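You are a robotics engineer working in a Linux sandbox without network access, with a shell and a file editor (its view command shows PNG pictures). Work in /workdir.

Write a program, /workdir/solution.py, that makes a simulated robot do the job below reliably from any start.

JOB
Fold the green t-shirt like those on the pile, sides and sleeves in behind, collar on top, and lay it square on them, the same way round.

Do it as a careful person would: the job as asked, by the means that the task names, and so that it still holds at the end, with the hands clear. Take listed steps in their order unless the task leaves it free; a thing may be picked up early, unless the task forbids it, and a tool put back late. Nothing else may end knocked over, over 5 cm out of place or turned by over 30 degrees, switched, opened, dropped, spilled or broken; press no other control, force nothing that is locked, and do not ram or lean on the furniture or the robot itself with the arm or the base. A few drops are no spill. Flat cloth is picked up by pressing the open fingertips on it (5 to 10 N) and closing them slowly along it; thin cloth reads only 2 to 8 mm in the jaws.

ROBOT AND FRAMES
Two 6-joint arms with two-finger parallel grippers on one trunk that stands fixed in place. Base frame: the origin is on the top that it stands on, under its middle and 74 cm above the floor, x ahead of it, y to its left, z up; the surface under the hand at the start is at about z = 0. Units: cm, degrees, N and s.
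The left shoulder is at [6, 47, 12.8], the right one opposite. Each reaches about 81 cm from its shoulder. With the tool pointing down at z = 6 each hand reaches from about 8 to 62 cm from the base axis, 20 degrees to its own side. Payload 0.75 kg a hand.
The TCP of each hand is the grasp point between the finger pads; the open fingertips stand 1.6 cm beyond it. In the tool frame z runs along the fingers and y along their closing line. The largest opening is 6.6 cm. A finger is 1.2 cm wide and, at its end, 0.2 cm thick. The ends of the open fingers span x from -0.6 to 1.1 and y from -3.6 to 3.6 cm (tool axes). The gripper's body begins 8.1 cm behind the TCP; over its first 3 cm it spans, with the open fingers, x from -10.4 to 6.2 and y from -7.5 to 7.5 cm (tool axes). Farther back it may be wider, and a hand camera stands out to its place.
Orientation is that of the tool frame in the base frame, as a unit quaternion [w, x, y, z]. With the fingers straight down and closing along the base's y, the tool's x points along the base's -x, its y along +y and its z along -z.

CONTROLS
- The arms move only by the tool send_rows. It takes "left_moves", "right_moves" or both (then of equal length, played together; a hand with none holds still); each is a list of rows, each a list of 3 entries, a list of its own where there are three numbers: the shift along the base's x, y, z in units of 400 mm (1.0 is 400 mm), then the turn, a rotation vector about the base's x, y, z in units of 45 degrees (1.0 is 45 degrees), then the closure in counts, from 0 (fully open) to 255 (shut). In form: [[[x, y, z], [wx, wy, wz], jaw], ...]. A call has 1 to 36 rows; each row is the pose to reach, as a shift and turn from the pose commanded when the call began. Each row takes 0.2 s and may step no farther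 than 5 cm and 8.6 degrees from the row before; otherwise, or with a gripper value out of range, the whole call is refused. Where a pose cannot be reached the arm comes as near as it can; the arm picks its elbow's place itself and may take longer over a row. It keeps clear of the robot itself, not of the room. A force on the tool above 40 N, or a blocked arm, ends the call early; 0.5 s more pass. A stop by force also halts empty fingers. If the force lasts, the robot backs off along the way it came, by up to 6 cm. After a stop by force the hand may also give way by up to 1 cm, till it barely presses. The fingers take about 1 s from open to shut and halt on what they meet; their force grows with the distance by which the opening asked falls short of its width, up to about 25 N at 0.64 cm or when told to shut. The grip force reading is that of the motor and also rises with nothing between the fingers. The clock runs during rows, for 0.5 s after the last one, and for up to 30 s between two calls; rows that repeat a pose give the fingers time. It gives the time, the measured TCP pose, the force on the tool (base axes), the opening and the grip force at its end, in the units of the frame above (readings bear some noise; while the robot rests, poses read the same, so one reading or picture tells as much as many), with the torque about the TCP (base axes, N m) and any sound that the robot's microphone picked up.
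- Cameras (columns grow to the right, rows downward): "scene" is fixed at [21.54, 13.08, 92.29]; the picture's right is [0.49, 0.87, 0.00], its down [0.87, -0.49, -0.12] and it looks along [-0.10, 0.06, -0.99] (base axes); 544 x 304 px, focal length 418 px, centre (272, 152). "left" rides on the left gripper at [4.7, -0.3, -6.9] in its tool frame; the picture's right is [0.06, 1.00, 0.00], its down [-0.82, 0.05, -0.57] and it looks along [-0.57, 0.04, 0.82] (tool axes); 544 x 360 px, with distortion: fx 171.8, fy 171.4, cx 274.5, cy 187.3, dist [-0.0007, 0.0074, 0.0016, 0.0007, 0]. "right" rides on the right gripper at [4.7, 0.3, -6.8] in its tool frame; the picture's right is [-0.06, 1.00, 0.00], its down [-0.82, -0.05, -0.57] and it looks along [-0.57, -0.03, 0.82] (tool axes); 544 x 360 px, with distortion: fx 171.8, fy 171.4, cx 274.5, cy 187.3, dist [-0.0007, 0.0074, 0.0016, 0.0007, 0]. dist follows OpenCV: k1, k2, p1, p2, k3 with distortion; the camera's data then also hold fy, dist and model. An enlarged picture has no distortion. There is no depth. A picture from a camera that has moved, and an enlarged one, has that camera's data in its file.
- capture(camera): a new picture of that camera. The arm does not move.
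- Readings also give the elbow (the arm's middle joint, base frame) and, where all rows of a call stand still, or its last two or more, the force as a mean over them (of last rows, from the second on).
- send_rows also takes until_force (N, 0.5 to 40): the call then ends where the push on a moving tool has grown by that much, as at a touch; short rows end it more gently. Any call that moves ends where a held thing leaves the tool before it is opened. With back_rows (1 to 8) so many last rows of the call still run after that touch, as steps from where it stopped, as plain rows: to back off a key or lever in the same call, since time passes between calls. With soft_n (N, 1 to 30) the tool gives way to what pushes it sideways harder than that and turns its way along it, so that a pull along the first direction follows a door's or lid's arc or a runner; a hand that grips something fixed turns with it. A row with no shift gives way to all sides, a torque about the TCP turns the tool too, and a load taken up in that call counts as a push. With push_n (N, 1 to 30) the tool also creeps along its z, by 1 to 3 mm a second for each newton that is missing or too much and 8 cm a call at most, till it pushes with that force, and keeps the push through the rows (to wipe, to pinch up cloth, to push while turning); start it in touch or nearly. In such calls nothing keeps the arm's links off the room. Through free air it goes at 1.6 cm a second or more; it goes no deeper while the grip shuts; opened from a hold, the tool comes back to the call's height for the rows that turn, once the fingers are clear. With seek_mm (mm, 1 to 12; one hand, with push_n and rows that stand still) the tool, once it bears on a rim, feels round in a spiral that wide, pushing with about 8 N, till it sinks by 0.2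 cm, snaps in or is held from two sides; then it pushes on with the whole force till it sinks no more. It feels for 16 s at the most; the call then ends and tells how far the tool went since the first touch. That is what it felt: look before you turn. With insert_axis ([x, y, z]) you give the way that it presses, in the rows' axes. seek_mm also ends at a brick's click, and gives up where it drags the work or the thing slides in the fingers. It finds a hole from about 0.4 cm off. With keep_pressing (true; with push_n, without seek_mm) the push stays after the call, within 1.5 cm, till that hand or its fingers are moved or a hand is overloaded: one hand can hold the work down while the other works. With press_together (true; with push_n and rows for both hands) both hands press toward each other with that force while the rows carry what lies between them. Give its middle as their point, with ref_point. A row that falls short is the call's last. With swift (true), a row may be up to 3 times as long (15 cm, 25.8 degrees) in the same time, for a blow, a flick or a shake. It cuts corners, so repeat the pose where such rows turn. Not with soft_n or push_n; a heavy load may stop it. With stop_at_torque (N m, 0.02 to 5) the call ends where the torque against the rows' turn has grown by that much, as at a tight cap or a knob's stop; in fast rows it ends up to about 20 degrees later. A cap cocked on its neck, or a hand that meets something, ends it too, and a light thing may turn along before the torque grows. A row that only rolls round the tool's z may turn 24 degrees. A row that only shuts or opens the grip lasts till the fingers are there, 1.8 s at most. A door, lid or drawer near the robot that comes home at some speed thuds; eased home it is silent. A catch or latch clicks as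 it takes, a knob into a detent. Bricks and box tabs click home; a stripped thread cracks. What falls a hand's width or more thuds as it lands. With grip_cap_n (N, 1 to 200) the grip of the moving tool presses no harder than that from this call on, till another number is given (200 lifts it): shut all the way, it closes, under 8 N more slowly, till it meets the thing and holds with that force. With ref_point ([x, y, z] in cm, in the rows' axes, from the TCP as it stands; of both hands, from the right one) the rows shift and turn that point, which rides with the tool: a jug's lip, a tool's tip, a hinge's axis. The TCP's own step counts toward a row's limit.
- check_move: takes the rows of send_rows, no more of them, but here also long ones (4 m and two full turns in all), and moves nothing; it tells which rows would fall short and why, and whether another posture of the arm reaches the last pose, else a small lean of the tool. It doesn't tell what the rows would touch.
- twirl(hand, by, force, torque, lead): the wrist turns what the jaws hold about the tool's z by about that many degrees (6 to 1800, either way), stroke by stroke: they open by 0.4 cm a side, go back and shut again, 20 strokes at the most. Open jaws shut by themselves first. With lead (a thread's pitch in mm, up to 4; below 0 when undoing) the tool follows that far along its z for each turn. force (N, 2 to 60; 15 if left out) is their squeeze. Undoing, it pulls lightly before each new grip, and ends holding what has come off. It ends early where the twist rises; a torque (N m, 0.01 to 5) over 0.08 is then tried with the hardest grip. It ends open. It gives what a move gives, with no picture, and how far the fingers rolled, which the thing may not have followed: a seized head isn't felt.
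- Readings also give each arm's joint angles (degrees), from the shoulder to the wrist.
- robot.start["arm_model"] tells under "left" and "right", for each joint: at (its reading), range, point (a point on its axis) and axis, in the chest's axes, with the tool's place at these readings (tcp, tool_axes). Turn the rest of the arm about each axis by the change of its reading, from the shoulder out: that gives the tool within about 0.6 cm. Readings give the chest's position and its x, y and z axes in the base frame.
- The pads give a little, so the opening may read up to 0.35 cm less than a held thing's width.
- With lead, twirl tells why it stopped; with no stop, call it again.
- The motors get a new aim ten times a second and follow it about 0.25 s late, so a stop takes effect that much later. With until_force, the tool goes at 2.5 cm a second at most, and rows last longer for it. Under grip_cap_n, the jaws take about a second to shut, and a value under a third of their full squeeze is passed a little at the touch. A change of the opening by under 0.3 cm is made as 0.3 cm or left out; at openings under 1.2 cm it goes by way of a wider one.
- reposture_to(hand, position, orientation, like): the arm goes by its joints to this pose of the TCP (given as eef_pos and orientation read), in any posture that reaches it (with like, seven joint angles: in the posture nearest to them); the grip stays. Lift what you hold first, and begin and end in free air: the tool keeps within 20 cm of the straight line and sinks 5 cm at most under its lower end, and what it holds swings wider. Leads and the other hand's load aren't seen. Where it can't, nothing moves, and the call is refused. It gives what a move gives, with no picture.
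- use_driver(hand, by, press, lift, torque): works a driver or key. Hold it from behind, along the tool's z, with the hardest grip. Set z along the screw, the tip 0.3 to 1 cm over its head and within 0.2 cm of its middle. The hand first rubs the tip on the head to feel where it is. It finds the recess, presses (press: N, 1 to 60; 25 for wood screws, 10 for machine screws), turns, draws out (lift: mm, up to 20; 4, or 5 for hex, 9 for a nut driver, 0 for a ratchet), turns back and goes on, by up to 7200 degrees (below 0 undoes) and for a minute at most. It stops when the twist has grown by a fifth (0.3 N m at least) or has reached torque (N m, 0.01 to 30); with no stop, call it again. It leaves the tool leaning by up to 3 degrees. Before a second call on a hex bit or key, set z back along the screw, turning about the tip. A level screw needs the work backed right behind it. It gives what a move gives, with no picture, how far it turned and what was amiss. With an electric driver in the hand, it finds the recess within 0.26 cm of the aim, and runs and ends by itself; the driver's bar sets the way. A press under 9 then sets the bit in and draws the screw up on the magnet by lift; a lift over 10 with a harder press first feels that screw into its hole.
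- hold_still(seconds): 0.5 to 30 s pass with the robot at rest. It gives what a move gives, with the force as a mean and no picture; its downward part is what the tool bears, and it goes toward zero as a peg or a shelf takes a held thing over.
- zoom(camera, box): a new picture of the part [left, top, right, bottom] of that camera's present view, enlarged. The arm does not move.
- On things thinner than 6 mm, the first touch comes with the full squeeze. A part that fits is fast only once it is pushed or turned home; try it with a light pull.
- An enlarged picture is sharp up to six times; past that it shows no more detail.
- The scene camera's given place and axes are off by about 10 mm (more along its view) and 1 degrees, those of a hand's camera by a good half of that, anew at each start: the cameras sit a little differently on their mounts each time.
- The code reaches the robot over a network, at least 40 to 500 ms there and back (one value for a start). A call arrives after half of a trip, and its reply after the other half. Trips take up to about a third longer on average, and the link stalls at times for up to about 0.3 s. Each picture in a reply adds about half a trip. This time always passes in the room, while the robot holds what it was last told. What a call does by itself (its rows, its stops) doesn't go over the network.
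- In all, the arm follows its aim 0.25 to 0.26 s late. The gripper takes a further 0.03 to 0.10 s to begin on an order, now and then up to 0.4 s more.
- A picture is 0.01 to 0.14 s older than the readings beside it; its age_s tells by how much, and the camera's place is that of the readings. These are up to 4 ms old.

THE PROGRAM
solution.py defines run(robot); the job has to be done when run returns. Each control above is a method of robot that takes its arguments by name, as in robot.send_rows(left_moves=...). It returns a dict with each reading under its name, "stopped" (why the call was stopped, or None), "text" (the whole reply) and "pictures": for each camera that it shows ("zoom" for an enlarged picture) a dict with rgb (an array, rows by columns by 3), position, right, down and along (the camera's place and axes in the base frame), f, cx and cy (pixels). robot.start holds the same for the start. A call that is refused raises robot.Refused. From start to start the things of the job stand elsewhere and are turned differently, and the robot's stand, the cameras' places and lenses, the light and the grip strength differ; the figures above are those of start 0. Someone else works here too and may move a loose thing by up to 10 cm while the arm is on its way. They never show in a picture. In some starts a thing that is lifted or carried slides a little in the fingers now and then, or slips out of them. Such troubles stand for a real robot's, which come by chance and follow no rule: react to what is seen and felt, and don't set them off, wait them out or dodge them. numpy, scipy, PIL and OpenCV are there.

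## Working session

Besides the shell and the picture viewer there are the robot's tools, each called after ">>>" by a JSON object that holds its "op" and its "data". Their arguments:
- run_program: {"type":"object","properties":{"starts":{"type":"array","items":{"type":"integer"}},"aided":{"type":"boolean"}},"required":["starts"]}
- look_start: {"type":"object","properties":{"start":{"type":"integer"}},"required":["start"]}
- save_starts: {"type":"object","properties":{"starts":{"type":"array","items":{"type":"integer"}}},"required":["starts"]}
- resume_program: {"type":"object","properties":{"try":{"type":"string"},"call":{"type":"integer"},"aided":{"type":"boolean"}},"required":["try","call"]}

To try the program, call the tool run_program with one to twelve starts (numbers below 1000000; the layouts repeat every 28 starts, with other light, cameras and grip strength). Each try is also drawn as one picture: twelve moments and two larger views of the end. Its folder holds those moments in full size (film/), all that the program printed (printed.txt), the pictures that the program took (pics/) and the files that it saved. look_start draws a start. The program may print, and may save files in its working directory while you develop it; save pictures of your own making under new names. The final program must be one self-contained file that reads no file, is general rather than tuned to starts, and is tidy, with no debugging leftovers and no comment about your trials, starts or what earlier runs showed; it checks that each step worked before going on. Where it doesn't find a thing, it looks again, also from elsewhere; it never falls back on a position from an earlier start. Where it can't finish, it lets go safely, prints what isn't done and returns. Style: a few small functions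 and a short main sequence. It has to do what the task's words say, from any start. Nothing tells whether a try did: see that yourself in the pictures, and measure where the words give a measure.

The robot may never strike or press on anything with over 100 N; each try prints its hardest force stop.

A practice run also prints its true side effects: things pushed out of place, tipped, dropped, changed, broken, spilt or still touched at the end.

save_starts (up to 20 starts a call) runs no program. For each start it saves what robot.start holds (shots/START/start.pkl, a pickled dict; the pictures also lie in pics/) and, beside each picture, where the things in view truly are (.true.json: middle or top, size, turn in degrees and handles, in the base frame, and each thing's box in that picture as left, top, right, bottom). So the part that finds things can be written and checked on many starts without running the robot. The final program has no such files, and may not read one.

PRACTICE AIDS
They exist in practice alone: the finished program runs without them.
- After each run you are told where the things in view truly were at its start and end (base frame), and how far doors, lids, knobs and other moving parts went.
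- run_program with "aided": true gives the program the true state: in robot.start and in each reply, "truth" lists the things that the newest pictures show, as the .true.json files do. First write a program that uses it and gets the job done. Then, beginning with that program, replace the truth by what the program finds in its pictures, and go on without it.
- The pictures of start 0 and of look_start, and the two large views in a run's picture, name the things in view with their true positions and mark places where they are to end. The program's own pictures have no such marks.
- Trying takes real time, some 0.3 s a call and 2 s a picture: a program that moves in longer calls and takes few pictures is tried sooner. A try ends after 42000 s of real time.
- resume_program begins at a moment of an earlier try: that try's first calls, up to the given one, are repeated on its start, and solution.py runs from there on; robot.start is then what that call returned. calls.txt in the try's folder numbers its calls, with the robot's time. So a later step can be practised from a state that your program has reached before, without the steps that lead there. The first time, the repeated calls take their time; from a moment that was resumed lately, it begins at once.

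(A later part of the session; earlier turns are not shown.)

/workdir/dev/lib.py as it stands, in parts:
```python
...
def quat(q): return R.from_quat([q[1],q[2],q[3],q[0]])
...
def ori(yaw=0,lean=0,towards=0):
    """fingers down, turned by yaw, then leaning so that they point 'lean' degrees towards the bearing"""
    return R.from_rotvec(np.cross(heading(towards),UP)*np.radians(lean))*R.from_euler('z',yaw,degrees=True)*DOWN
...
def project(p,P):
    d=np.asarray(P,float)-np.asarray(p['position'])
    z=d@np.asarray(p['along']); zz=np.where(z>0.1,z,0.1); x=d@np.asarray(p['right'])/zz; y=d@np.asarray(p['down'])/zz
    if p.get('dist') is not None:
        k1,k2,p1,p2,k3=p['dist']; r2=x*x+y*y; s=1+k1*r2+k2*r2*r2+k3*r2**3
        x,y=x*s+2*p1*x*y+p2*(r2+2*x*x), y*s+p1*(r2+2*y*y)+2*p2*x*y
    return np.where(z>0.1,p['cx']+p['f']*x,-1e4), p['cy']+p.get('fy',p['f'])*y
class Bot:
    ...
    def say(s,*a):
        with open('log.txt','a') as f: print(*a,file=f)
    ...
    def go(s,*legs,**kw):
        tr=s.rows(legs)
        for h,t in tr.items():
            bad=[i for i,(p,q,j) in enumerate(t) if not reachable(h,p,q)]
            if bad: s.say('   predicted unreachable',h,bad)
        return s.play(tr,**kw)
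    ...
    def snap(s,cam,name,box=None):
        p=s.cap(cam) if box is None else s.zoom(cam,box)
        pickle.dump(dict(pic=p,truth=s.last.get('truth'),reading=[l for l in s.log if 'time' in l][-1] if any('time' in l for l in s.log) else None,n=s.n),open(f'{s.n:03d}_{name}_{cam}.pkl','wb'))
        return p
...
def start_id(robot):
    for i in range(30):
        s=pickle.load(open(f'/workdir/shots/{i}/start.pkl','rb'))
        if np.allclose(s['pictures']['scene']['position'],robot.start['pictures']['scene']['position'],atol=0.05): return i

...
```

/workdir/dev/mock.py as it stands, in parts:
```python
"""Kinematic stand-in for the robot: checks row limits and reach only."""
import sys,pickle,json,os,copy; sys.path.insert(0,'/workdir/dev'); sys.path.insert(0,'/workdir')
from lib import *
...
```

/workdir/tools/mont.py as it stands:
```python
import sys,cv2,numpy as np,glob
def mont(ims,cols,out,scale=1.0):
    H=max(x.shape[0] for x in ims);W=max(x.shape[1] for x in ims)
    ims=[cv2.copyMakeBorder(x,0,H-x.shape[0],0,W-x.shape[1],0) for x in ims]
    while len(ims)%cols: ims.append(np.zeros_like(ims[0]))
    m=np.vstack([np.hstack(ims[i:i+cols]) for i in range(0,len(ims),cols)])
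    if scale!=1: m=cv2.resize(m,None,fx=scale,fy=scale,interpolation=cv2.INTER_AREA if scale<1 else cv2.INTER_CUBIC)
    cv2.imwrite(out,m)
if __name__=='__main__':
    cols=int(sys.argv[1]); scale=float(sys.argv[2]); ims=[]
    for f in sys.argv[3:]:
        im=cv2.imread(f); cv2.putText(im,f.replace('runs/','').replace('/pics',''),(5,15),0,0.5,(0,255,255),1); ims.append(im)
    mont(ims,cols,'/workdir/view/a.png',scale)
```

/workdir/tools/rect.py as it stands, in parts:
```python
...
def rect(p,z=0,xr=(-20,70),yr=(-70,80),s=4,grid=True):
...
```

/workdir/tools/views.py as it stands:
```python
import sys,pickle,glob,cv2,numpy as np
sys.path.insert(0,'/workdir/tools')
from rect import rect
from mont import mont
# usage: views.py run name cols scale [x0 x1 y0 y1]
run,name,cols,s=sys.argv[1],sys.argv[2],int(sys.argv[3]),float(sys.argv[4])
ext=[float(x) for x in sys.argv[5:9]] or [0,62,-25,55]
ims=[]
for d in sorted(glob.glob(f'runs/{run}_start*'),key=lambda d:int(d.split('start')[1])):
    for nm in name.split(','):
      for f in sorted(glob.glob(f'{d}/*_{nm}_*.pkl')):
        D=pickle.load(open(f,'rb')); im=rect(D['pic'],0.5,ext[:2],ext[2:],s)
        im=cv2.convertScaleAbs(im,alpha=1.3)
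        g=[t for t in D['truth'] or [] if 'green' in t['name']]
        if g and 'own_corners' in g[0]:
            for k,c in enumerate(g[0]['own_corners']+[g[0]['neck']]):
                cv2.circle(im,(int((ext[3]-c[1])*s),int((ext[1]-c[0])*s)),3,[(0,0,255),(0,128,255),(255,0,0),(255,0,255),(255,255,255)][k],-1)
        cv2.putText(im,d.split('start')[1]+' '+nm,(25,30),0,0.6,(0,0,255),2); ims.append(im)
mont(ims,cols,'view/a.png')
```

View /workdir/view/a.png

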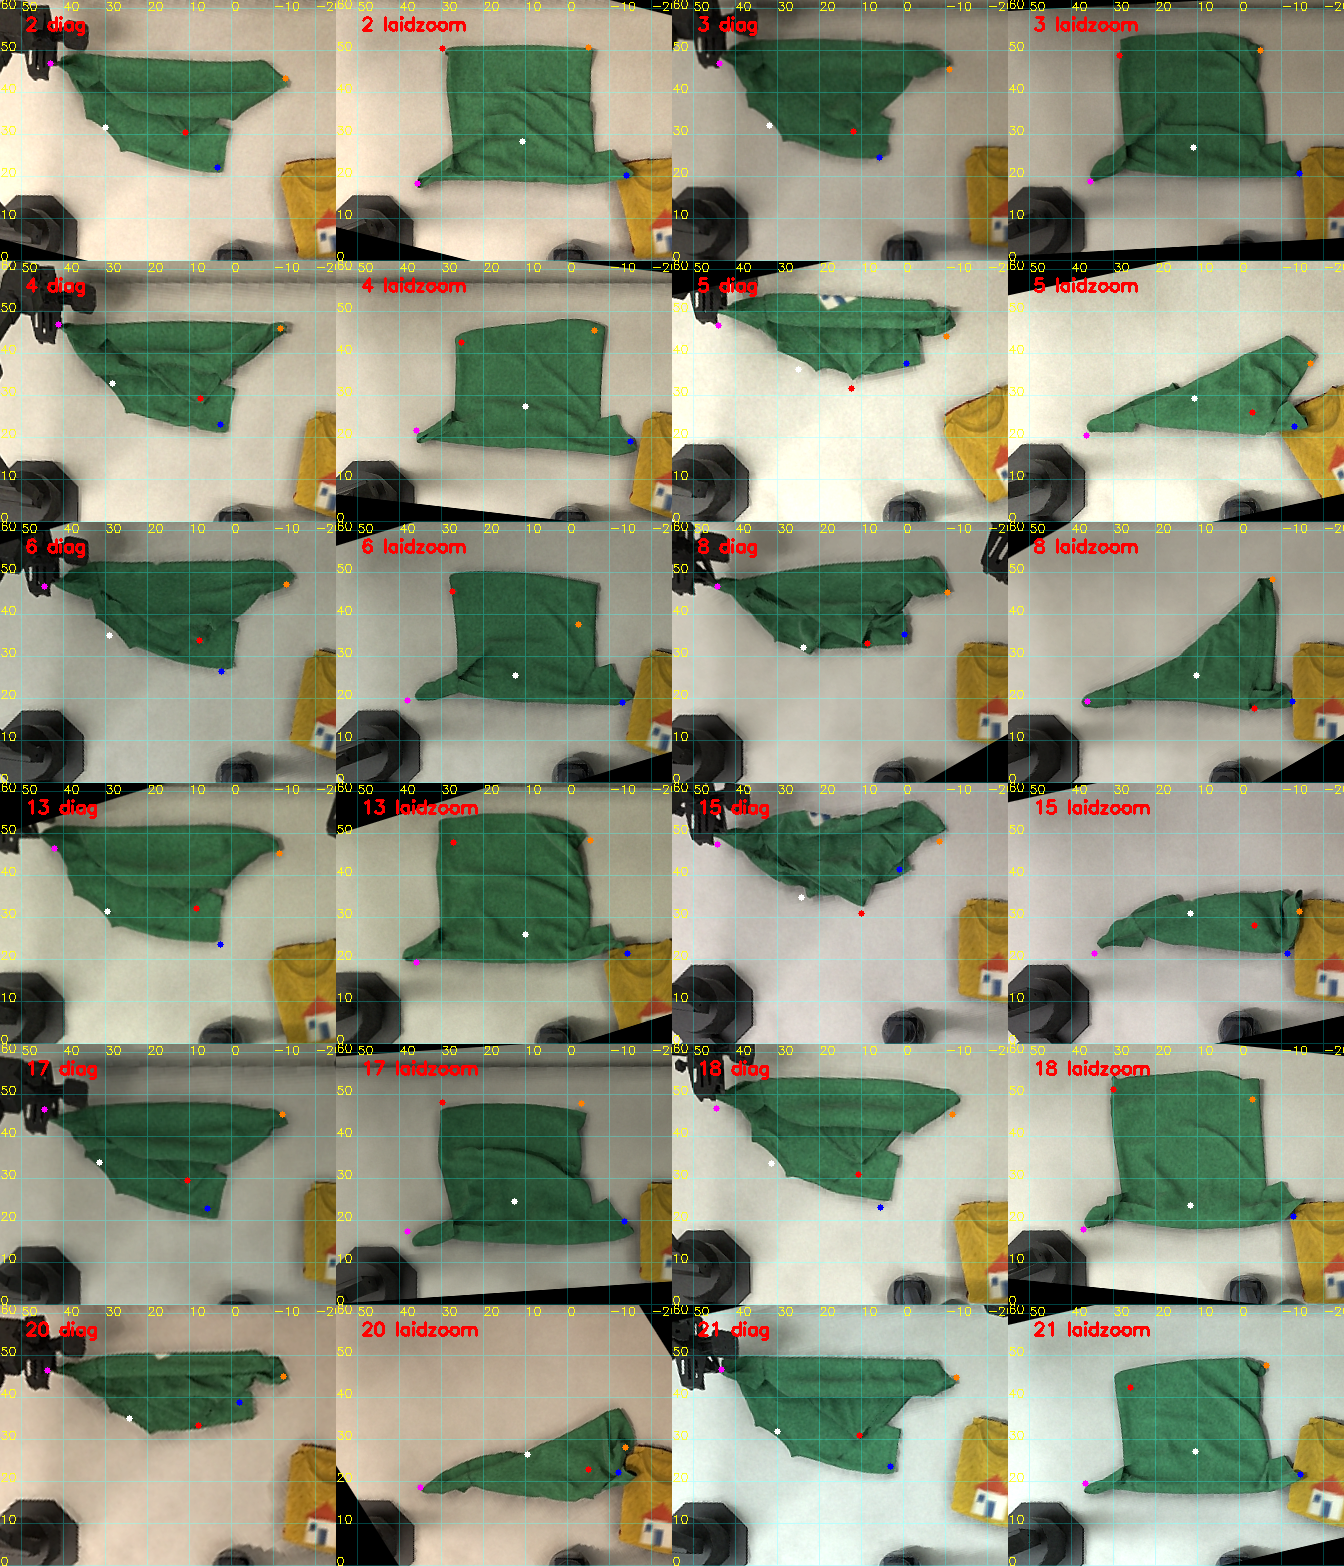

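```bash
cd /workdir; python3 - <<'E'
import pickle,re,numpy as np
for s in [2,3,4,5,6,8,13,15,17,18,20,21]:
    L=open(f'runs/006_start{s}/log.txt').read().split('\n'); print(L[0])
    C=[l for l in L if l.startswith('#') or l.startswith('pick') or '!!' in l]
    for i,l in enumerate(C):
        if l.startswith('pick'):
            c=[x for x in C[i+1:i+12] if x.startswith('#') and 'rows' in x][:5]
            t=[float(re.search(r't=([\d.]+)',x)[1]) for x in c]; r=[int(re.search(r'real=(\d+)',x)[1]) for x in c]
            g=lambda x,k: re.search(k+r'=(\[.*?\])',x)[1]
            print('  ',l[5:10],'touch dt %.1f'%(t[2]-t[1]),'z',eval(g(c[2],'cmd'))[2],'F',eval(g(c[2],'F'))[2],'| close dt %.1f real %d'%(t[3]-t[2],r[3]),'F',eval(g(c[3],'F'))[2],'errz',eval(g(c[3],'err'))[2],'w',re.search(r'w=([\d.]+)$',c[3])[1],'then',re.findall(r' w=([\d.]+)',c[4]))
        if '!!' in l and 'changed by as much' not in l: print('   ',l[:200])
E
python3 tools/views.py 006 line 6 3.2 15 62 -20 62
```

```text
start 2 {'n': 1, 'press': 0.3, 'gap': 0, 'lay': 'slow'}
   left  touch dt 1.9 z 1.6 F 1.5 | close dt 5.9 real 284 F 15.8 errz 0.21 w 0.37 then ['0.31', '6.6']
   right touch dt 1.8 z 2.0 F 1.4 | close dt 5.8 real 258 F 1.5 errz 0.37 w 0.33 then ['0.31', '0.33']
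   right touch dt 1.9 z 2.2 F 1.8 | close dt 5.8 real 238 F 2.0 errz 0.27 w 0.64 then ['0.31', '0.62']
start 3 {'n': 2, 'press': 0.3, 'gap': -4, 'lay': 'slow'}
   left  touch dt 2.1 z 2.1 F 3.3 | close dt 2.6 real 114 F 1.5 errz 0.29 w 0.3 then ['0.28', '6.6']
   right touch dt 1.6 z 2.2 F 0.2 | close dt 2.6 real 100 F 0.3 errz 0.42 w 0.28 then ['0.28', '0.28']
   right touch dt 1.5 z 2.5 F 2.9 | close dt 2.6 real 102 F 0.1 errz 0.28 w 0.4 then ['0.28', '0.4']
start 4 {'n': 8, 'press': 0.3, 'gap': 0, 'lay': 'fast'}
   left  touch dt 1.9 z 2.1 F 2.0 | close dt 8.7 real 314 F 5.6 errz 0.08 w 0.28 then ['0.24', '6.6']
   right touch dt 1.9 z 2.0 F 1.6 | close dt 8.9 real 344 F 2.3 errz 0.31 w 0.32 then ['0.24', '0.28']
   right touch dt 2.2 z 2.0 F 2.5 | close dt 4.2 real 140 F 4.1 errz 0.37 w 0.32 then ['0.24', '0.32']
start 5 {'n': 12, 'press': 0.3, 'gap': -4, 'lay': 'fast'}
   left  touch dt 1.8 z 2.0 F 3.0 | close dt 5.1 real 264 F 2.1 errz 0.22 w 0.32 then ['0.32', '6.6']
   right touch dt 1.6 z 2.4 F 1.0 | close dt 10.0 real 500 F 2.4 errz 0.32 w 0.6 then ['0.32', '0.48']
   right touch dt 2.0 z 2.2 F 0.3 | close dt 8.6 real 297 F 2.6 errz 0.26 w 0.4 then ['0.32', '0.4']
start 6 {'n': 1, 'press': 0.15, 'gap': 0, 'lay': 'fling'}
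   left  touch dt 1.8 z 1.9 F 4.3 | close dt 1.9 real 96 F 0.9 errz 0.17 w 0.31 then ['0.31', '6.6']
   right touch dt 1.9 z 0.9 F 5.6 | close dt 5.9 real 217 F 6.6 errz 0.58 w 0.44 then ['0.31', '0.42']
   right touch dt 1.8 z 1.8 F -0.6 | close dt 5.9 real 241 F 1.7 errz -0.03 w 0.44 then ['0.31', '0.44']
start 8 {'n': 8, 'press': 0.15, 'gap': -4, 'lay': 'fling'}
   left  touch dt 1.9 z 1.8 F 1.9 | close dt 3.4 real 162 F 0.1 errz 0.12 w 0.32 then ['0.32', '6.61']
   right touch dt 1.9 z 1.9 F 2.8 | close dt 13.0 real 541 F 1.3 errz 0.25 w 0.81 then ['0.32', '0.78']
   right touch dt 2.2 z 1.9 F 1.3 | close dt 9.0 real 350 F 0.0 errz 0.24 w 0.78 then ['0.32', '0.75']
start 13 {'n': 12, 'press': 0.15, 'gap': 0, 'lay': 'slow'}
   left  touch dt 2.3 z 1.4 F 1.6 | close dt 4.4 real 200 F 1.5 errz 0.0 w 0.57 then ['0.29', '6.6']
        !! stopped in row 12 (left hand): the held thing left the tool; the commanded pose is now the measured one
   right touch dt 2.2 z 1.7 F 3.0 | close dt 16.3 real 642 F 0.4 errz 0.16 w 0.33 then ['0.29', '0.33']
   right touch dt 1.9 z 0.6 F 5.0 | close dt 11.6 real 302 F 5.5 errz 1.05 w 0.42 then ['0.29', '0.41']
start 15 {'n': 1, 'press': 0.5, 'gap': -8, 'lay': 'slow'}
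   left  touch dt 2.1 z 2.0 F 3.1 | close dt 2.1 real 104 F 6.7 errz 0.34 w 0.3 then ['0.3', '6.6']
   right touch dt 1.8 z 3.0 F 2.6 | close dt 6.1 real 286 F 2.6 errz 0.52 w 0.5 then ['0.29', '0.48']
   right touch dt 2.0 z 2.4 F -0.5 | close dt 2.6 real 124 F 5.5 errz 0.26 w 0.75 then ['0.29', '0.73']
start 17 {'n': 8, 'press': 0.5, 'gap': 2, 'lay': 'slow'}
   left  touch dt 1.8 z 2.0 F 2.6 | close dt 4.0 real 183 F 6.4 errz 0.42 w 0.32 then ['0.32', '6.6']
   right touch dt 1.7 z 1.9 F 2.0 | close dt 4.7 real 195 F 3.3 errz 0.46 w 0.32 then ['0.32', '0.32']
   right touch dt 2.0 z 1.8 F -0.3 | close dt 3.8 real 149 F 6.4 errz 0.5 w 0.32 then ['0.32', '0.32']
start 18 {'n': 10, 'press': 0.3, 'gap': 0, 'lay': 'shake'}
   left  touch dt 2.4 z 1.8 F 2.0 | close dt 5.3 real 259 F 3.0 errz 0.28 w 0.33 then ['0.31', '6.6']
   right touch dt 2.0 z 2.1 F 2.5 | close dt 7.2 real 286 F 0.9 errz 0.4 w 0.31 then ['0.31', '0.31']
   right touch dt 1.9 z 2.1 F 3.4 | close dt 5.1 real 180 F 3.7 errz 0.35 w 0.33 then ['0.31', '0.33']
start 20 {'n': 10, 'press': 0.2, 'gap': -4, 'lay': 'shake'}
   left  touch dt 2.0 z 1.8 F 3.9 | close dt 3.6 real 190 F 2.8 errz 0.19 w 0.29 then ['0.29', '6.6']
   right touch dt 1.9 z 2.3 F 0.0 | close dt 8.9 real 365 F 2.4 errz 0.36 w 0.77 then ['0.29', '0.73']
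   right touch dt 1.7 z 2.3 F 3.1 | close dt 9.2 real 416 F 1.6 errz 0.21 w 0.62 then ['0.29', '0.48']
start 21 {'n': 10, 'press': 0.1, 'gap': 2, 'lay': 'fast'}
   left  touch dt 2.1 z 1.7 F -0.7 | close dt 4.6 real 174 F 0.8 errz 0.08 w 0.23 then ['0.23', '6.6']
   right touch dt 2.1 z 1.8 F 2.7 | close dt 5.3 real 215 F 1.8 errz 0.16 w 0.28 then ['0.23', '0.28']
   right touch dt 2.2 z 2.0 F 3.1 | close dt 8.6 real 345 F 1.3 errz 0.2 w 0.64 then ['0.23', '0.64']
```

View /workdir/view/a.png

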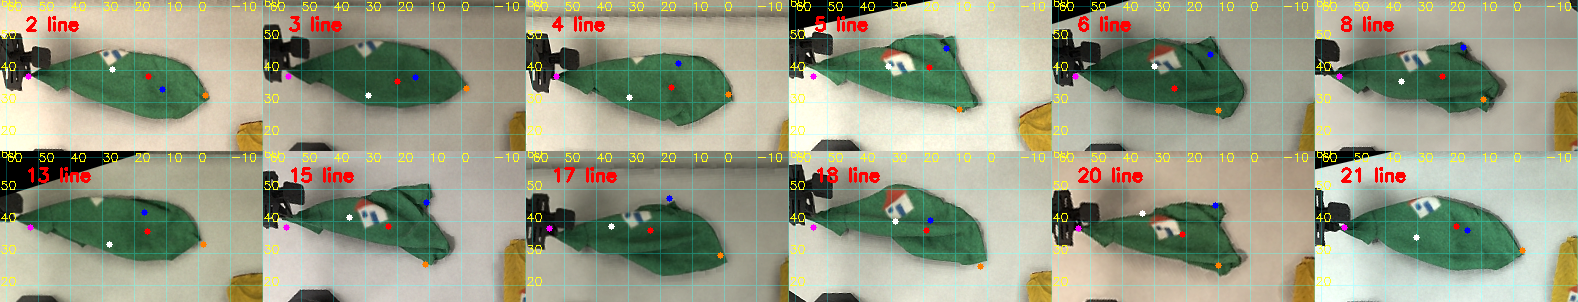

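```bash
cd /workdir; cat > tools/hover.py <<'E'
import sys,pickle,glob,cv2,numpy as np
sys.path.insert(0,'/workdir/tools')
from rect import rect
from mont import mont
ims=[]; s=9
for d in sorted(glob.glob(f'runs/006_start*'),key=lambda d:int(d.split('start')[1])):
    for nm,k in(('heap_hover',3),('hem_hover',1),('sleeve_hover',2)):
        f=glob.glob(f'{d}/*_{nm}_*.pkl')[0]; D=pickle.load(open(f,'rb'))
        g=[t for t in D['truth'] if 'green' in t['name']][0]; c=g['own_corners'][k]
        ext=[c[0]-10,c[0]+14,c[1]-10,c[1]+14] if k!=3 else [c[0]-10,c[0]+14,c[1]-12,c[1]+12]
        im=rect(D['pic'],c[2],ext[:2],ext[2:],s,grid=False)
        for k,c in enumerate(g['own_corners']+[g['neck']]):
            cv2.circle(im,(int((ext[3]-c[1])*s),int((ext[1]-c[0])*s)),3,[(0,0,255),(0,128,255),(255,0,0),(255,0,255),(255,255,255)][k],-1)
        cv2.putText(im,d.split('start')[1]+' '+nm,(5,15),0,0.5,(0,0,255),1); ims.append(im[:216,:216])
mont(ims,6,'view/a.png')
E
python3 tools/hover.py
```

```text
(no output)
```

View /workdir/view/a.png

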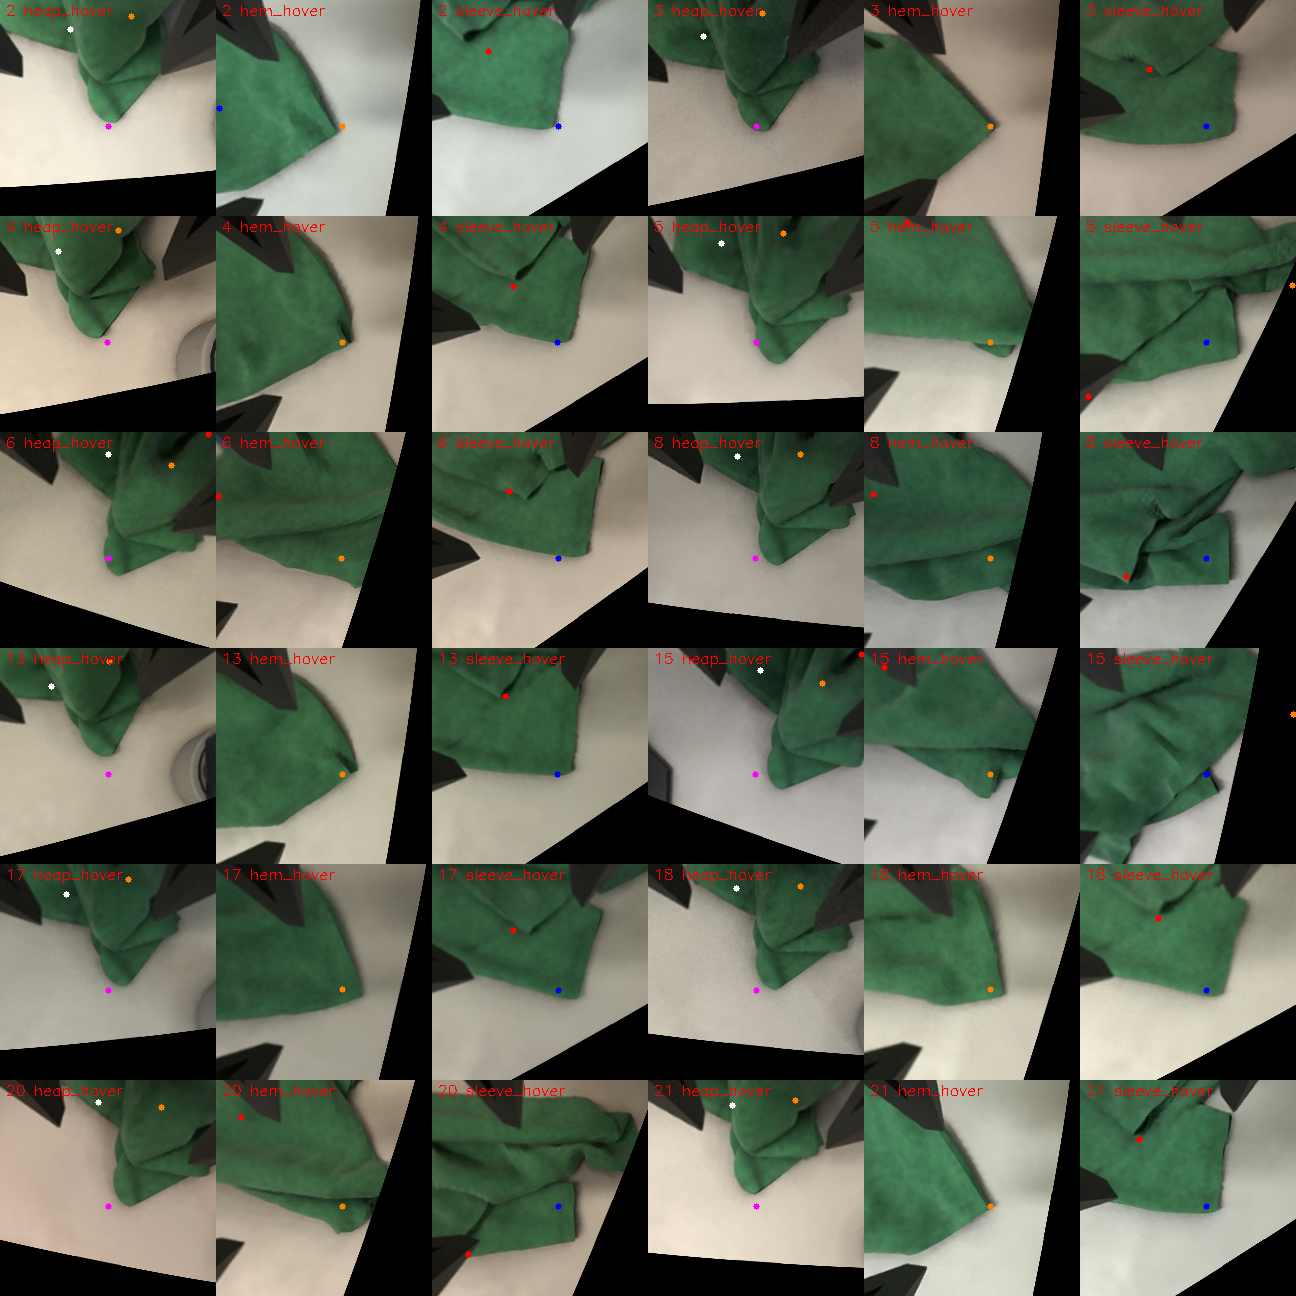

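```bash
cd /workdir; grep "^#" runs/006_start2/log.txt | cut -c1-60 | tr '\n' ';' | sed 's/| [lr] cmd=[^;]*//g'; echo; python3 - <<'E'
import sys,pickle,numpy as np,cv2
sys.path.insert(0,'dev'); from lib import *
out=[]
for i in range(30):
    s=pickle.load(open(f'shots/{i}/start.pkl','rb'))
    row=[]
    for h in HANDS:
        p=s['pictures'][h]; q=quat(s[h+'_orientation']); t=np.array(s[h+'_eef_pos'])
        g=cv2.GaussianBlur(p['rgb'].max(2),(3,3),0).astype(float)
        cam=q.inv().apply(p['position']-t)
        obs=[]
        for sg in(-1,1):
            u,v=project(p,t+q.apply([0.6,sg*3.3,1.6])); u,v=float(u),float(v)
            u0,v0=int(u)-30,int(v)-30; w=g[v0:v0+60,u0:u0+60]; m=w<0.55*np.percentile(w,85)
            ys,xs=np.nonzero(m); k=np.argmax(-sg*xs*0.7-ys); obs+=[xs[k]+u0-u,ys[k]+v0-v]
        row+=obs
    out.append(row)
    if i<3: print(np.round(cam,2),p['f'],p['cx'],p['cy'])
out=np.array(out); print(np.round(out[:14]).astype(int)); print(np.median(out,0),1.48*np.median(abs(out-np.median(out,0)),0))
E
python3 tools/mont.py 3 0.85 $(for s in 2 18; do ls runs/006_start$s/pics/*_left.png | tail -1; ls runs/006_start$s/pics/*_scene.png | tail -3 | head -2; done)
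```

```text
#1 left rows=8 t=2.2 real=5/5 ;#2 cap l t=None real=2/7;#3 left rows=2 t=3.4 real=3/10 ;#4 left rows=6 t=5.3 real=44/54 ;#5 left rows=2 t=11.2 real=284/338 ;#6 left+right rows=36 t=19.0 real=367/705 ;#7 left+right rows=4 t=20.4 real=63/768 ;#8 cap s t=None real=7/775;#9 right rows=7 t=22.6 real=80/855 ;#10 cap r t=None real=5/860;#11 right rows=2 t=23.8 real=40/900 ;#12 right rows=6 t=25.6 real=70/969 ;#13 right rows=2 t=31.4 real=258/1227 ;#14 left+right rows=20 t=36.0 real=167/1394 ;#15 right rows=1 t=37.6 real=63/1457 ;#16 right rows=7 t=39.6 real=77/1535 ;#17 cap s t=None real=5/1540;#18 right rows=8 t=42.0 real=85/1625 ;#19 cap r t=None real=5/1630;#20 right rows=2 t=43.2 real=42/1672 ;#21 right rows=6 t=45.1 real=78/1750 ;#22 right rows=2 t=50.9 real=238/1988 ;#23 left+right rows=15 t=54.5 real=129/2117 ;#24 cap s t=None real=4/2121;#25 cap l t=None real=7/2128;#26 left+right rows=14 t=58.3 real=114/2242 ;#27 cap s t=None real=4/2246;#28 left+right rows=1 t=60.1 real=39/2285 ;#29 left+right rows=11 t=62.9 real=7/2292 ;#30 cap s t=None real=1/2294;#31 zoom s t=None real=1/2295;
[ 4.67  0.26 -6.76] 171.8 274.5 187.3
[ 4.71  0.23 -6.81] 171.8 274.5 187.3
[ 4.72  0.27 -6.81] 171.8 274.5 187.3
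[[-13 -17   5 -15 -10  -8  -8  -8]
 [ -6   1  -2   1 -17 -31   6 -12]
 [ -3 -10  13  -9 -15 -31  16  10]
 [  9  -3   5  -2  23 -30  -5 -10]
 [-15  -8   2  -6  13 -31  -2  -4]
 [-12 -10   7  -8 -22 -30 -13  -7]
 [ 11 -11  16 -10 -20 -30   3  -8]
 [-17 -30  17 -10  15   4 -29 -30]
 [ -1   2  -1   2  11 -30  21  -1]
 [ -8  -5 -12  -6  -4  -8   6  -7]
 [  9   2   4   2  12 -31   0   2]
 [-13 -21  16 -17 -21 -31 -30 -31]
 [  8   6   9   7 -17 -31  -6  -4]
 [  9   5  -2   4   6 -30  15  -9]]
[ -5.53178732  -4.82103605  -0.96572377  -3.69643767  -8.62079232
 -30.37561261   0.181503    -5.50769566] [11.38122393 10.86964704  7.7357137   9.47843689 17.44437737  0.39209777
  8.13015755  5.08734054]
```

View /workdir/view/a.png

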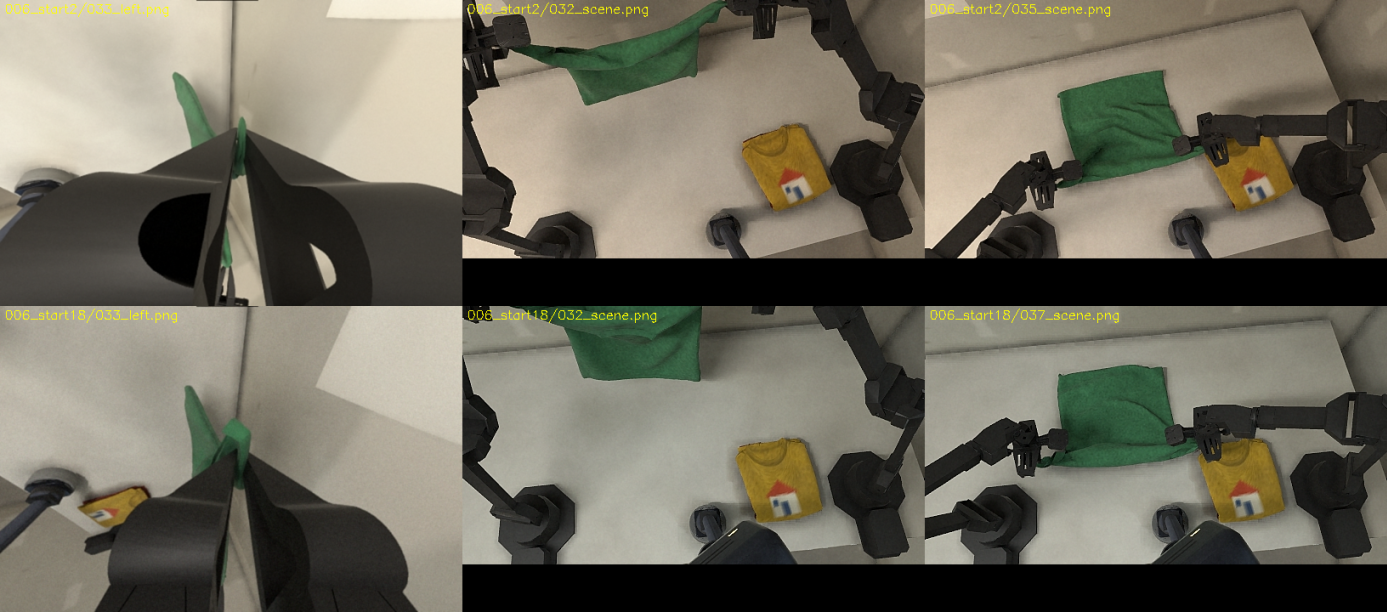

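```bash
cd /workdir; python3 - <<'E'
import sys,pickle,glob,cv2,numpy as np
sys.path.insert(0,'/workdir/tools')
from rect import rect
from mont import mont
ims=[];s=9;ext=[12,58,-18,48]
for st,nm in((2,'diag'),(4,'diag'),(18,'diag'),(17,'diag'),(2,'laidzoom'),(18,'laidzoom')):
    D=pickle.load(open(glob.glob(f'runs/006_start{st}/*_{nm}_*.pkl')[0],'rb')); im=rect(D['pic'],0.5,ext[:2],ext[2:],s)
    im=cv2.convertScaleAbs(im,alpha=1.7)
    g=[t for t in D['truth'] or [] if 'green' in t['name']]
    for k,c in enumerate(g[0]['own_corners']+[g[0]['neck']]):
        cv2.circle(im,(int((ext[3]-c[1])*s),int((ext[1]-c[0])*s)),3,[(0,0,255),(0,128,255),(255,0,0),(255,0,255),(255,255,255)][k],-1)
    ims.append(im)
mont(ims,2,'view/a.png')
E
```

```text
(no output)
```

View /workdir/view/a.png

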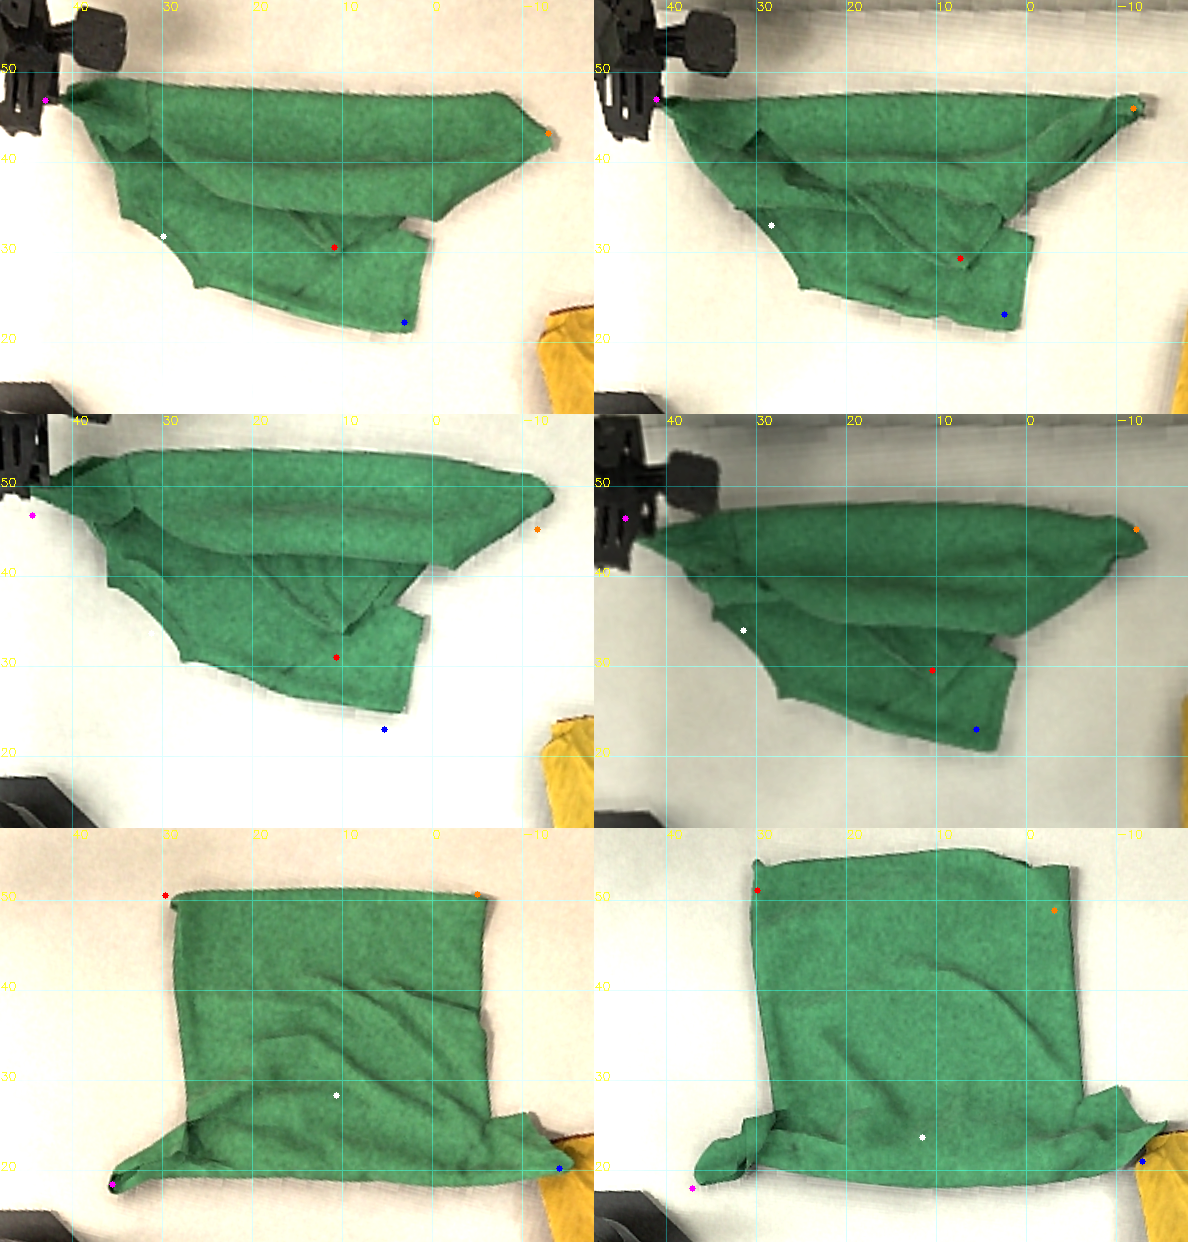

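```bash
cd /workdir; cat > solution.py <<'E'
import sys; sys.path.insert(0,'/workdir/dev')
from lib import *
def check(b,h,name,*poses):
    rows=[[((np.array(p)-b.p[h])/40).tolist(),((q*b.q[h].inv()).as_rotvec(degrees=True)/45).tolist(),0] for p,q in poses]
    try: t=b.r.check_move(**{h+'_moves':rows})['text']
    except Exception as e: t='EXC '+str(e)
    b.say('CHECK',name,h,'::',t.replace('\n',' / ')[:700])
def line(p0,p1,q,n): return [(np.array(p0)+(np.array(p1)-np.array(p0))*k/n,q) for k in range(n+1)]
def run(robot):
    b=Bot(robot); sid=start_id(robot)
    if sid==3:
        check(b,'right','post yaw90 x=20..0 y=0 z=3',*line([20,0,3],[0,0,3],ori(90),20))
        check(b,'right','post yaw0 x=20..0 y=0 z=3',*line([20,0,3],[0,0,3],ori(0),20))
        check(b,'right','post yaw90 x=20..0 y=6 z=3',*line([20,6,3],[0,6,3],ori(90),20))
        check(b,'right','post yaw0 y=-20..0 x=0 z=6',*line([0,-20,6],[0,0,6],ori(0),20))
        check(b,'left','post yaw0 y=20..0 x=0 z=3',*line([0,20,3],[0,0,3],ori(0),20))
        check(b,'left','post yaw0 x=20..0 y=4 z=2',*line([20,4,2],[0,4,2],ori(0),20))
        check(b,'left','post yaw0 lean20 x=20..0 y=4 z=2',*line([20,4,2],[0,4,2],ori(0,20,180),20))
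        check(b,'left','base yaw0 x=30..10 y=40',*line([30,40,2],[10,40,2],ori(0),20))
        check(b,'left','base yaw-90 x=30..10 y=40',*line([30,40,2],[10,40,2],ori(-90),20))
        check(b,'left','base yaw-90 x=11 y=20..40',*line([11,20,2],[11,40,2],ori(-90),20))
        check(b,'right','base yaw0 x=6 y=-20..-40 z=6',*line([6,-20,6],[6,-40,6],ori(0),20))
        check(b,'right','base yaw90 x=0 y=-20..-40 z=6',*line([0,-20,6],[0,-40,6],ori(90),20))
        for ln,tw in((20,-90),(35,-120),(45,-140),(60,-150)):
            check(b,'left',f'pile yaw-90 lean{ln} tw{tw} x=20..-10 y=-14 z=8',*line([20,-14,8],[-10,-14,8],ori(-90,ln,tw),30))
            check(b,'left',f'pile yaw-90 lean{ln+15} tw{tw} x=20..-10 y=-14 z=27',*line([20,-14,27],[-10,-14,27],ori(-90,ln+15,tw),30))
    b.go({'left':([18,20,36],ori(0),0),'right':([18,-22,36],ori(0),0)}); b.snap('left','over1'); b.snap('right','over1'); b.snap('scene','over1')
    b.go({'left':([30,20,34],ori(0),0),'right':([28,-20,34],ori(0),0)}); b.snap('left','over2'); b.snap('right','over2')
    b.go({'left':([30,30,40],ori(-100,20,-45),0),'right':([28,-25,40],ori(100,20,45),0)})
    b.go({'left':([30,22,52],ori(-170,45,-45)*R.identity(),0),'right':([22,-22,52],ori(190,45,55),0)}); b.snap('left','over3'); b.snap('right','over3')
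    b.go({'left':([32,48,26],ori(-90),0),'right':([36,-48,26],ori(90),0)}); b.snap('scene','clear')
    for z in (0.3,0.6): b.snap('scene','z',[100,100,100+544*z,100+200*z])
    b.snap('scene','z',[100,100,200,300])
E
```

```text
(no output)
```

>>> {"op": "run_program", "data": {"starts": [3,0,14], "aided": true}}

```text
start 3: the program ran to its end; ended at 25 s after 36 calls; force stops 0; side effects: none; picture: runs/007_start3/film.png
truly, at the start (base frame, cm): green t-shirt middle [20.1, 19.0, 2.6], its own corners (two of the hem, then the upper outer ends) [[23.3, 13.9, 0.6], [18.2, 15.8, 0.2], [23.3, 20.5, 0.1], [5.7, 16.5, 0.7]], the middle of its top edge [15.7, 22.3, 0.2], 20% lying open; folded yellow t-shirt middle [13.9, -25.1, 3.1], turned -90.0 degrees; folded red t-shirt middle [14.8, -26.0, 1.0], turned -93.0 degrees
truly, at the end (base frame, cm): green t-shirt middle [20.1, 19.0, 2.6], its own corners (two of the hem, then the upper outer ends) [[23.3, 13.9, 0.6], [18.2, 15.8, 0.2], [23.3, 20.5, 0.1], [5.7, 16.5, 0.7]], the middle of its top edge [15.7, 22.3, 0.2], 20% lying open; folded yellow t-shirt middle [13.9, -25.1, 3.1], turned -90.0 degrees; folded red t-shirt middle [14.8, -26.0, 1.0], turned -93.0 degrees

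start 0: the program ran to its end; ended at 23 s after 16 calls; force stops 0; side effects: none; picture: runs/007_start0/film.png
truly, at the start (base frame, cm): green t-shirt middle [20.1, 0.1, 2.6], its own corners (two of the hem, then the upper outer ends) [[20.4, -5.9, 0.6], [16.9, -1.8, 0.2], [23.6, -0.1, 0.1], [6.3, 4.9, 0.7]], the middle of its top edge [17.9, 5.2, 0.2], 20% lying open; folded yellow t-shirt middle [13.8, -23.4, 3.1], turned -106.0 degrees; folded red t-shirt middle [14.5, -24.6, 1.0], turned -108.0 degrees
truly, at the end (base frame, cm): green t-shirt middle [20.1, 0.1, 2.6], its own corners (two of the hem, then the upper outer ends) [[20.4, -5.9, 0.6], [16.9, -1.8, 0.2], [23.6, -0.1, 0.1], [6.3, 4.9, 0.7]], the middle of its top edge [17.9, 5.2, 0.2], 20% lying open; folded yellow t-shirt middle [13.8, -23.4, 3.1], turned -106.0 degrees; folded red t-shirt middle [14.5, -24.6, 1.0], turned -108.0 degrees

start 14: the program ran to its end; ended at 14 s after 16 calls; force stops 0; side effects: none; picture: runs/007_start14/film.png
truly, at the start (base frame, cm): green t-shirt middle [23.1, 14.1, 2.6], its own corners (two of the hem, then the upper outer ends) [[23.2, 8.2, 0.6], [19.8, 12.4, 0.2], [26.6, 13.8, 0.1], [9.5, 19.4, 0.7]], the middle of its top edge [21.0, 19.3, 0.2], 20% lying open; folded yellow t-shirt middle [21.9, -15.9, 3.1], turned -119.0 degrees; folded red t-shirt middle [22.4, -16.6, 1.0], turned -122.0 degrees
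truly, at the end (base frame, cm): green t-shirt middle [23.1, 14.1, 2.6], its own corners (two of the hem, then the upper outer ends) [[23.2, 8.2, 0.6], [19.8, 12.4, 0.2], [26.6, 13.8, 0.1], [9.5, 19.4, 0.7]], the middle of its top edge [21.0, 19.3, 0.2], 20% lying open; folded yellow t-shirt middle [21.9, -15.9, 3.1], turned -119.0 degrees; folded red t-shirt middle [22.4, -16.6, 1.0], turned -122.0 degrees
```

```bash
cd /workdir; grep -E "CHECK|!!" runs/007_start3/log.txt | cut -c1-420; tail -n 3 runs/007_start3/pics/*zoom.json; python3 tools/mont.py 3 0.8 $(ls runs/007_start3/pics/*_left.png | tail -3) $(ls runs/007_start3/pics/*_right.png | tail -3) $(ls runs/007_start3/pics/*_zoom.png)
```

```text
CHECK post yaw90 x=20..0 y=0 z=3 right :: right hand would fall short: row 12, 13, 14, 15, 16, 17, 18, 19, 20, 21 (row 12: the arm would meet the robot's body; short by 1.0 cm and 0.0 degrees; no clear posture reaches the last pose from here)
CHECK post yaw0 x=20..0 y=0 z=3 right :: right hand would fall short: row 14, 15, 16, 17, 18, 19, 20, 21 (row 14: the arm would meet the robot's body; short by 0.7 cm and 0.0 degrees; no clear posture reaches the last pose from here)
CHECK post yaw90 x=20..0 y=6 z=3 right :: right hand would fall short: row 14, 15, 16, 17, 18, 19, 20, 21 (row 14: the arm would meet the robot's body; short by 0.3 cm and 0.0 degrees; no clear posture reaches the last pose from here; it does with the tool turned by [0.0, 30.0, 1.0] degrees about the base axes)
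CHECK post yaw0 y=-20..0 x=0 z=6 right :: right hand would fall short: row 12, 13, 14, 15, 16, 17, 18, 19, 20, 21 (row 12: the arm would meet the robot's body; short by 0.4 cm and 0.0 degrees; no clear posture reaches the last pose from here)
CHECK post yaw0 y=20..0 x=0 z=3 left :: left hand would fall short: row 12, 13, 14, 15, 16, 17, 18, 19, 20, 21 (row 12: the arm would meet the robot's body; short by 1.1 cm and 0.0 degrees; no clear posture reaches the last pose from here)
CHECK post yaw0 x=20..0 y=4 z=2 left :: left hand would fall short: row 15, 16, 17, 18, 19, 20, 21 (row 15: the arm would meet the robot's body; short by 1.1 cm and 0.0 degrees; no clear posture reaches the last pose from here)
CHECK post yaw0 lean20 x=20..0 y=4 z=2 left :: left hand would fall short: row 15, 16, 17, 18, 19, 20, 21 (row 15: the arm would meet the robot's body; short by 0.6 cm and 0.0 degrees; no clear posture reaches the last pose from here)
CHECK base yaw0 x=30..10 y=40 left :: left hand would fall short: row 12, 13, 14, 15, 16, 17, 18, 19, 20, 21 (row 12: the arm would meet the robot's body; short by 0.7 cm and 0.0 degrees; no clear posture reaches the last pose from here)
CHECK base yaw-90 x=30..10 y=40 left :: left hand would fall short: row 9, 10, 11, 12, 13, 14, 15, 16, 17, 18, 19, 20, 21 (row 9: the arm would meet the robot's body; short by 0.8 cm and 0.0 degrees; no clear posture reaches the last pose from here)
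CHECK base yaw-90 x=11 y=20..40 left :: left hand would fall short: row 15, 16, 17, 18, 19, 20, 21 (row 15: the arm would meet the robot's body; short by 1.0 cm and 0.0 degrees; no clear posture reaches the last pose from here)
CHECK base yaw0 x=6 y=-20..-40 z=6 right :: right hand would fall short: row 12, 13, 14, 15, 16, 17, 18, 19, 20, 21 (row 12: the arm would meet the robot's body; short by 0.4 cm and 0.0 degrees; no clear posture reaches the last pose from here)
CHECK base yaw90 x=0 y=-20..-40 z=6 right :: right hand would fall short: row 16, 17, 18, 19, 20, 21 (row 16: the arm would meet the robot's body; short by 0.9 cm and 0.0 degrees; no clear posture reaches the last pose from here)
CHECK pile yaw-90 lean20 tw-90 x=20..-10 y=-14 z=8 left :: left hand would fall short: row 22, 23, 24, 25, 26, 27, 28, 29, 30, 31 (row 22: the arm would meet the robot's body; short by 1.2 cm and 0.0 degrees; no clear posture reaches the last pose from here; it does with the tool turned by [-11.0, -10.0, 4.0] degrees about the base axes)
CHECK pile yaw-90 lean35 tw-90 x=20..-10 y=-14 z=27 left :: left hand would fall short: row 29, 30, 31 (row 29: the arm would meet the robot's body; short by 1.2 cm and 0.0 degrees; no clear posture reaches the last pose from here; it does with the tool turned by [-21.0, -17.0, 12.0] degrees about the base axes)
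CHECK pile yaw-90 lean35 tw-120 x=20..-10 y=-14 z=8 left :: left hand would fall short: row 28, 29, 30, 31 (row 28: the arm would meet the robot's body; short by 0.7 cm and 0.0 degrees; no clear posture reaches the last pose from here; it does with the tool turned by [-2.0, 26.0, -15.0] degrees about the base axes)
CHECK pile yaw-90 lean50 tw-120 x=20..-10 y=-14 z=27 left :: every row is in reach
CHECK pile yaw-90 lean45 tw-140 x=20..-10 y=-14 z=8 left :: every row is in reach
CHECK pile yaw-90 lean60 tw-140 x=20..-10 y=-14 z=27 left :: left hand would fall short: row 1, 2, 3 (row 1: the arm is stretched; short by 1.4 cm and 2.0 degrees; another posture of the arm reaches the last pose)
CHECK pile yaw-90 lean60 tw-150 x=20..-10 y=-14 z=8 left :: every row is in reach
CHECK pile yaw-90 lean75 tw-150 x=20..-10 y=-14 z=27 left :: left hand would fall short: row 1, 2, 3, 4, 5 (row 1: the arm is stretched; short by 2.7 cm and 5.0 degrees; another posture of the arm reaches the last pose)
==> runs/007_start3/pics/037_zoom.json <==
{"position": [-5.13, 1.51, 111.91], "right": [0.0538, -0.9985, 0.0], "down": [-0.9646, -0.052, -0.2584], "along": [0.258, 0.0139, -0.966], "f": 1393.8, "cx": 574.0, "cy": 225.4, "age_s": 0.036}
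==> runs/007_start3/pics/038_zoom.json <==
{"position": [-5.13, 1.51, 111.91], "right": [0.0538, -0.9985, 0.0], "down": [-0.9646, -0.052, -0.2584], "along": [0.258, 0.0139, -0.966], "f": 696.9, "cx": 287.0, "cy": 138.7, "age_s": 0.031}
==> runs/007_start3/pics/039_zoom.json <==
{"position": [-5.13, 1.51, 111.91], "right": [0.0538, -0.9985, 0.0], "down": [-0.9646, -0.052, -0.2584], "along": [0.258, 0.0139, -0.966], "f": 634.8, "cx": 413.4, "cy": 79.0, "age_s": 0.026}
```

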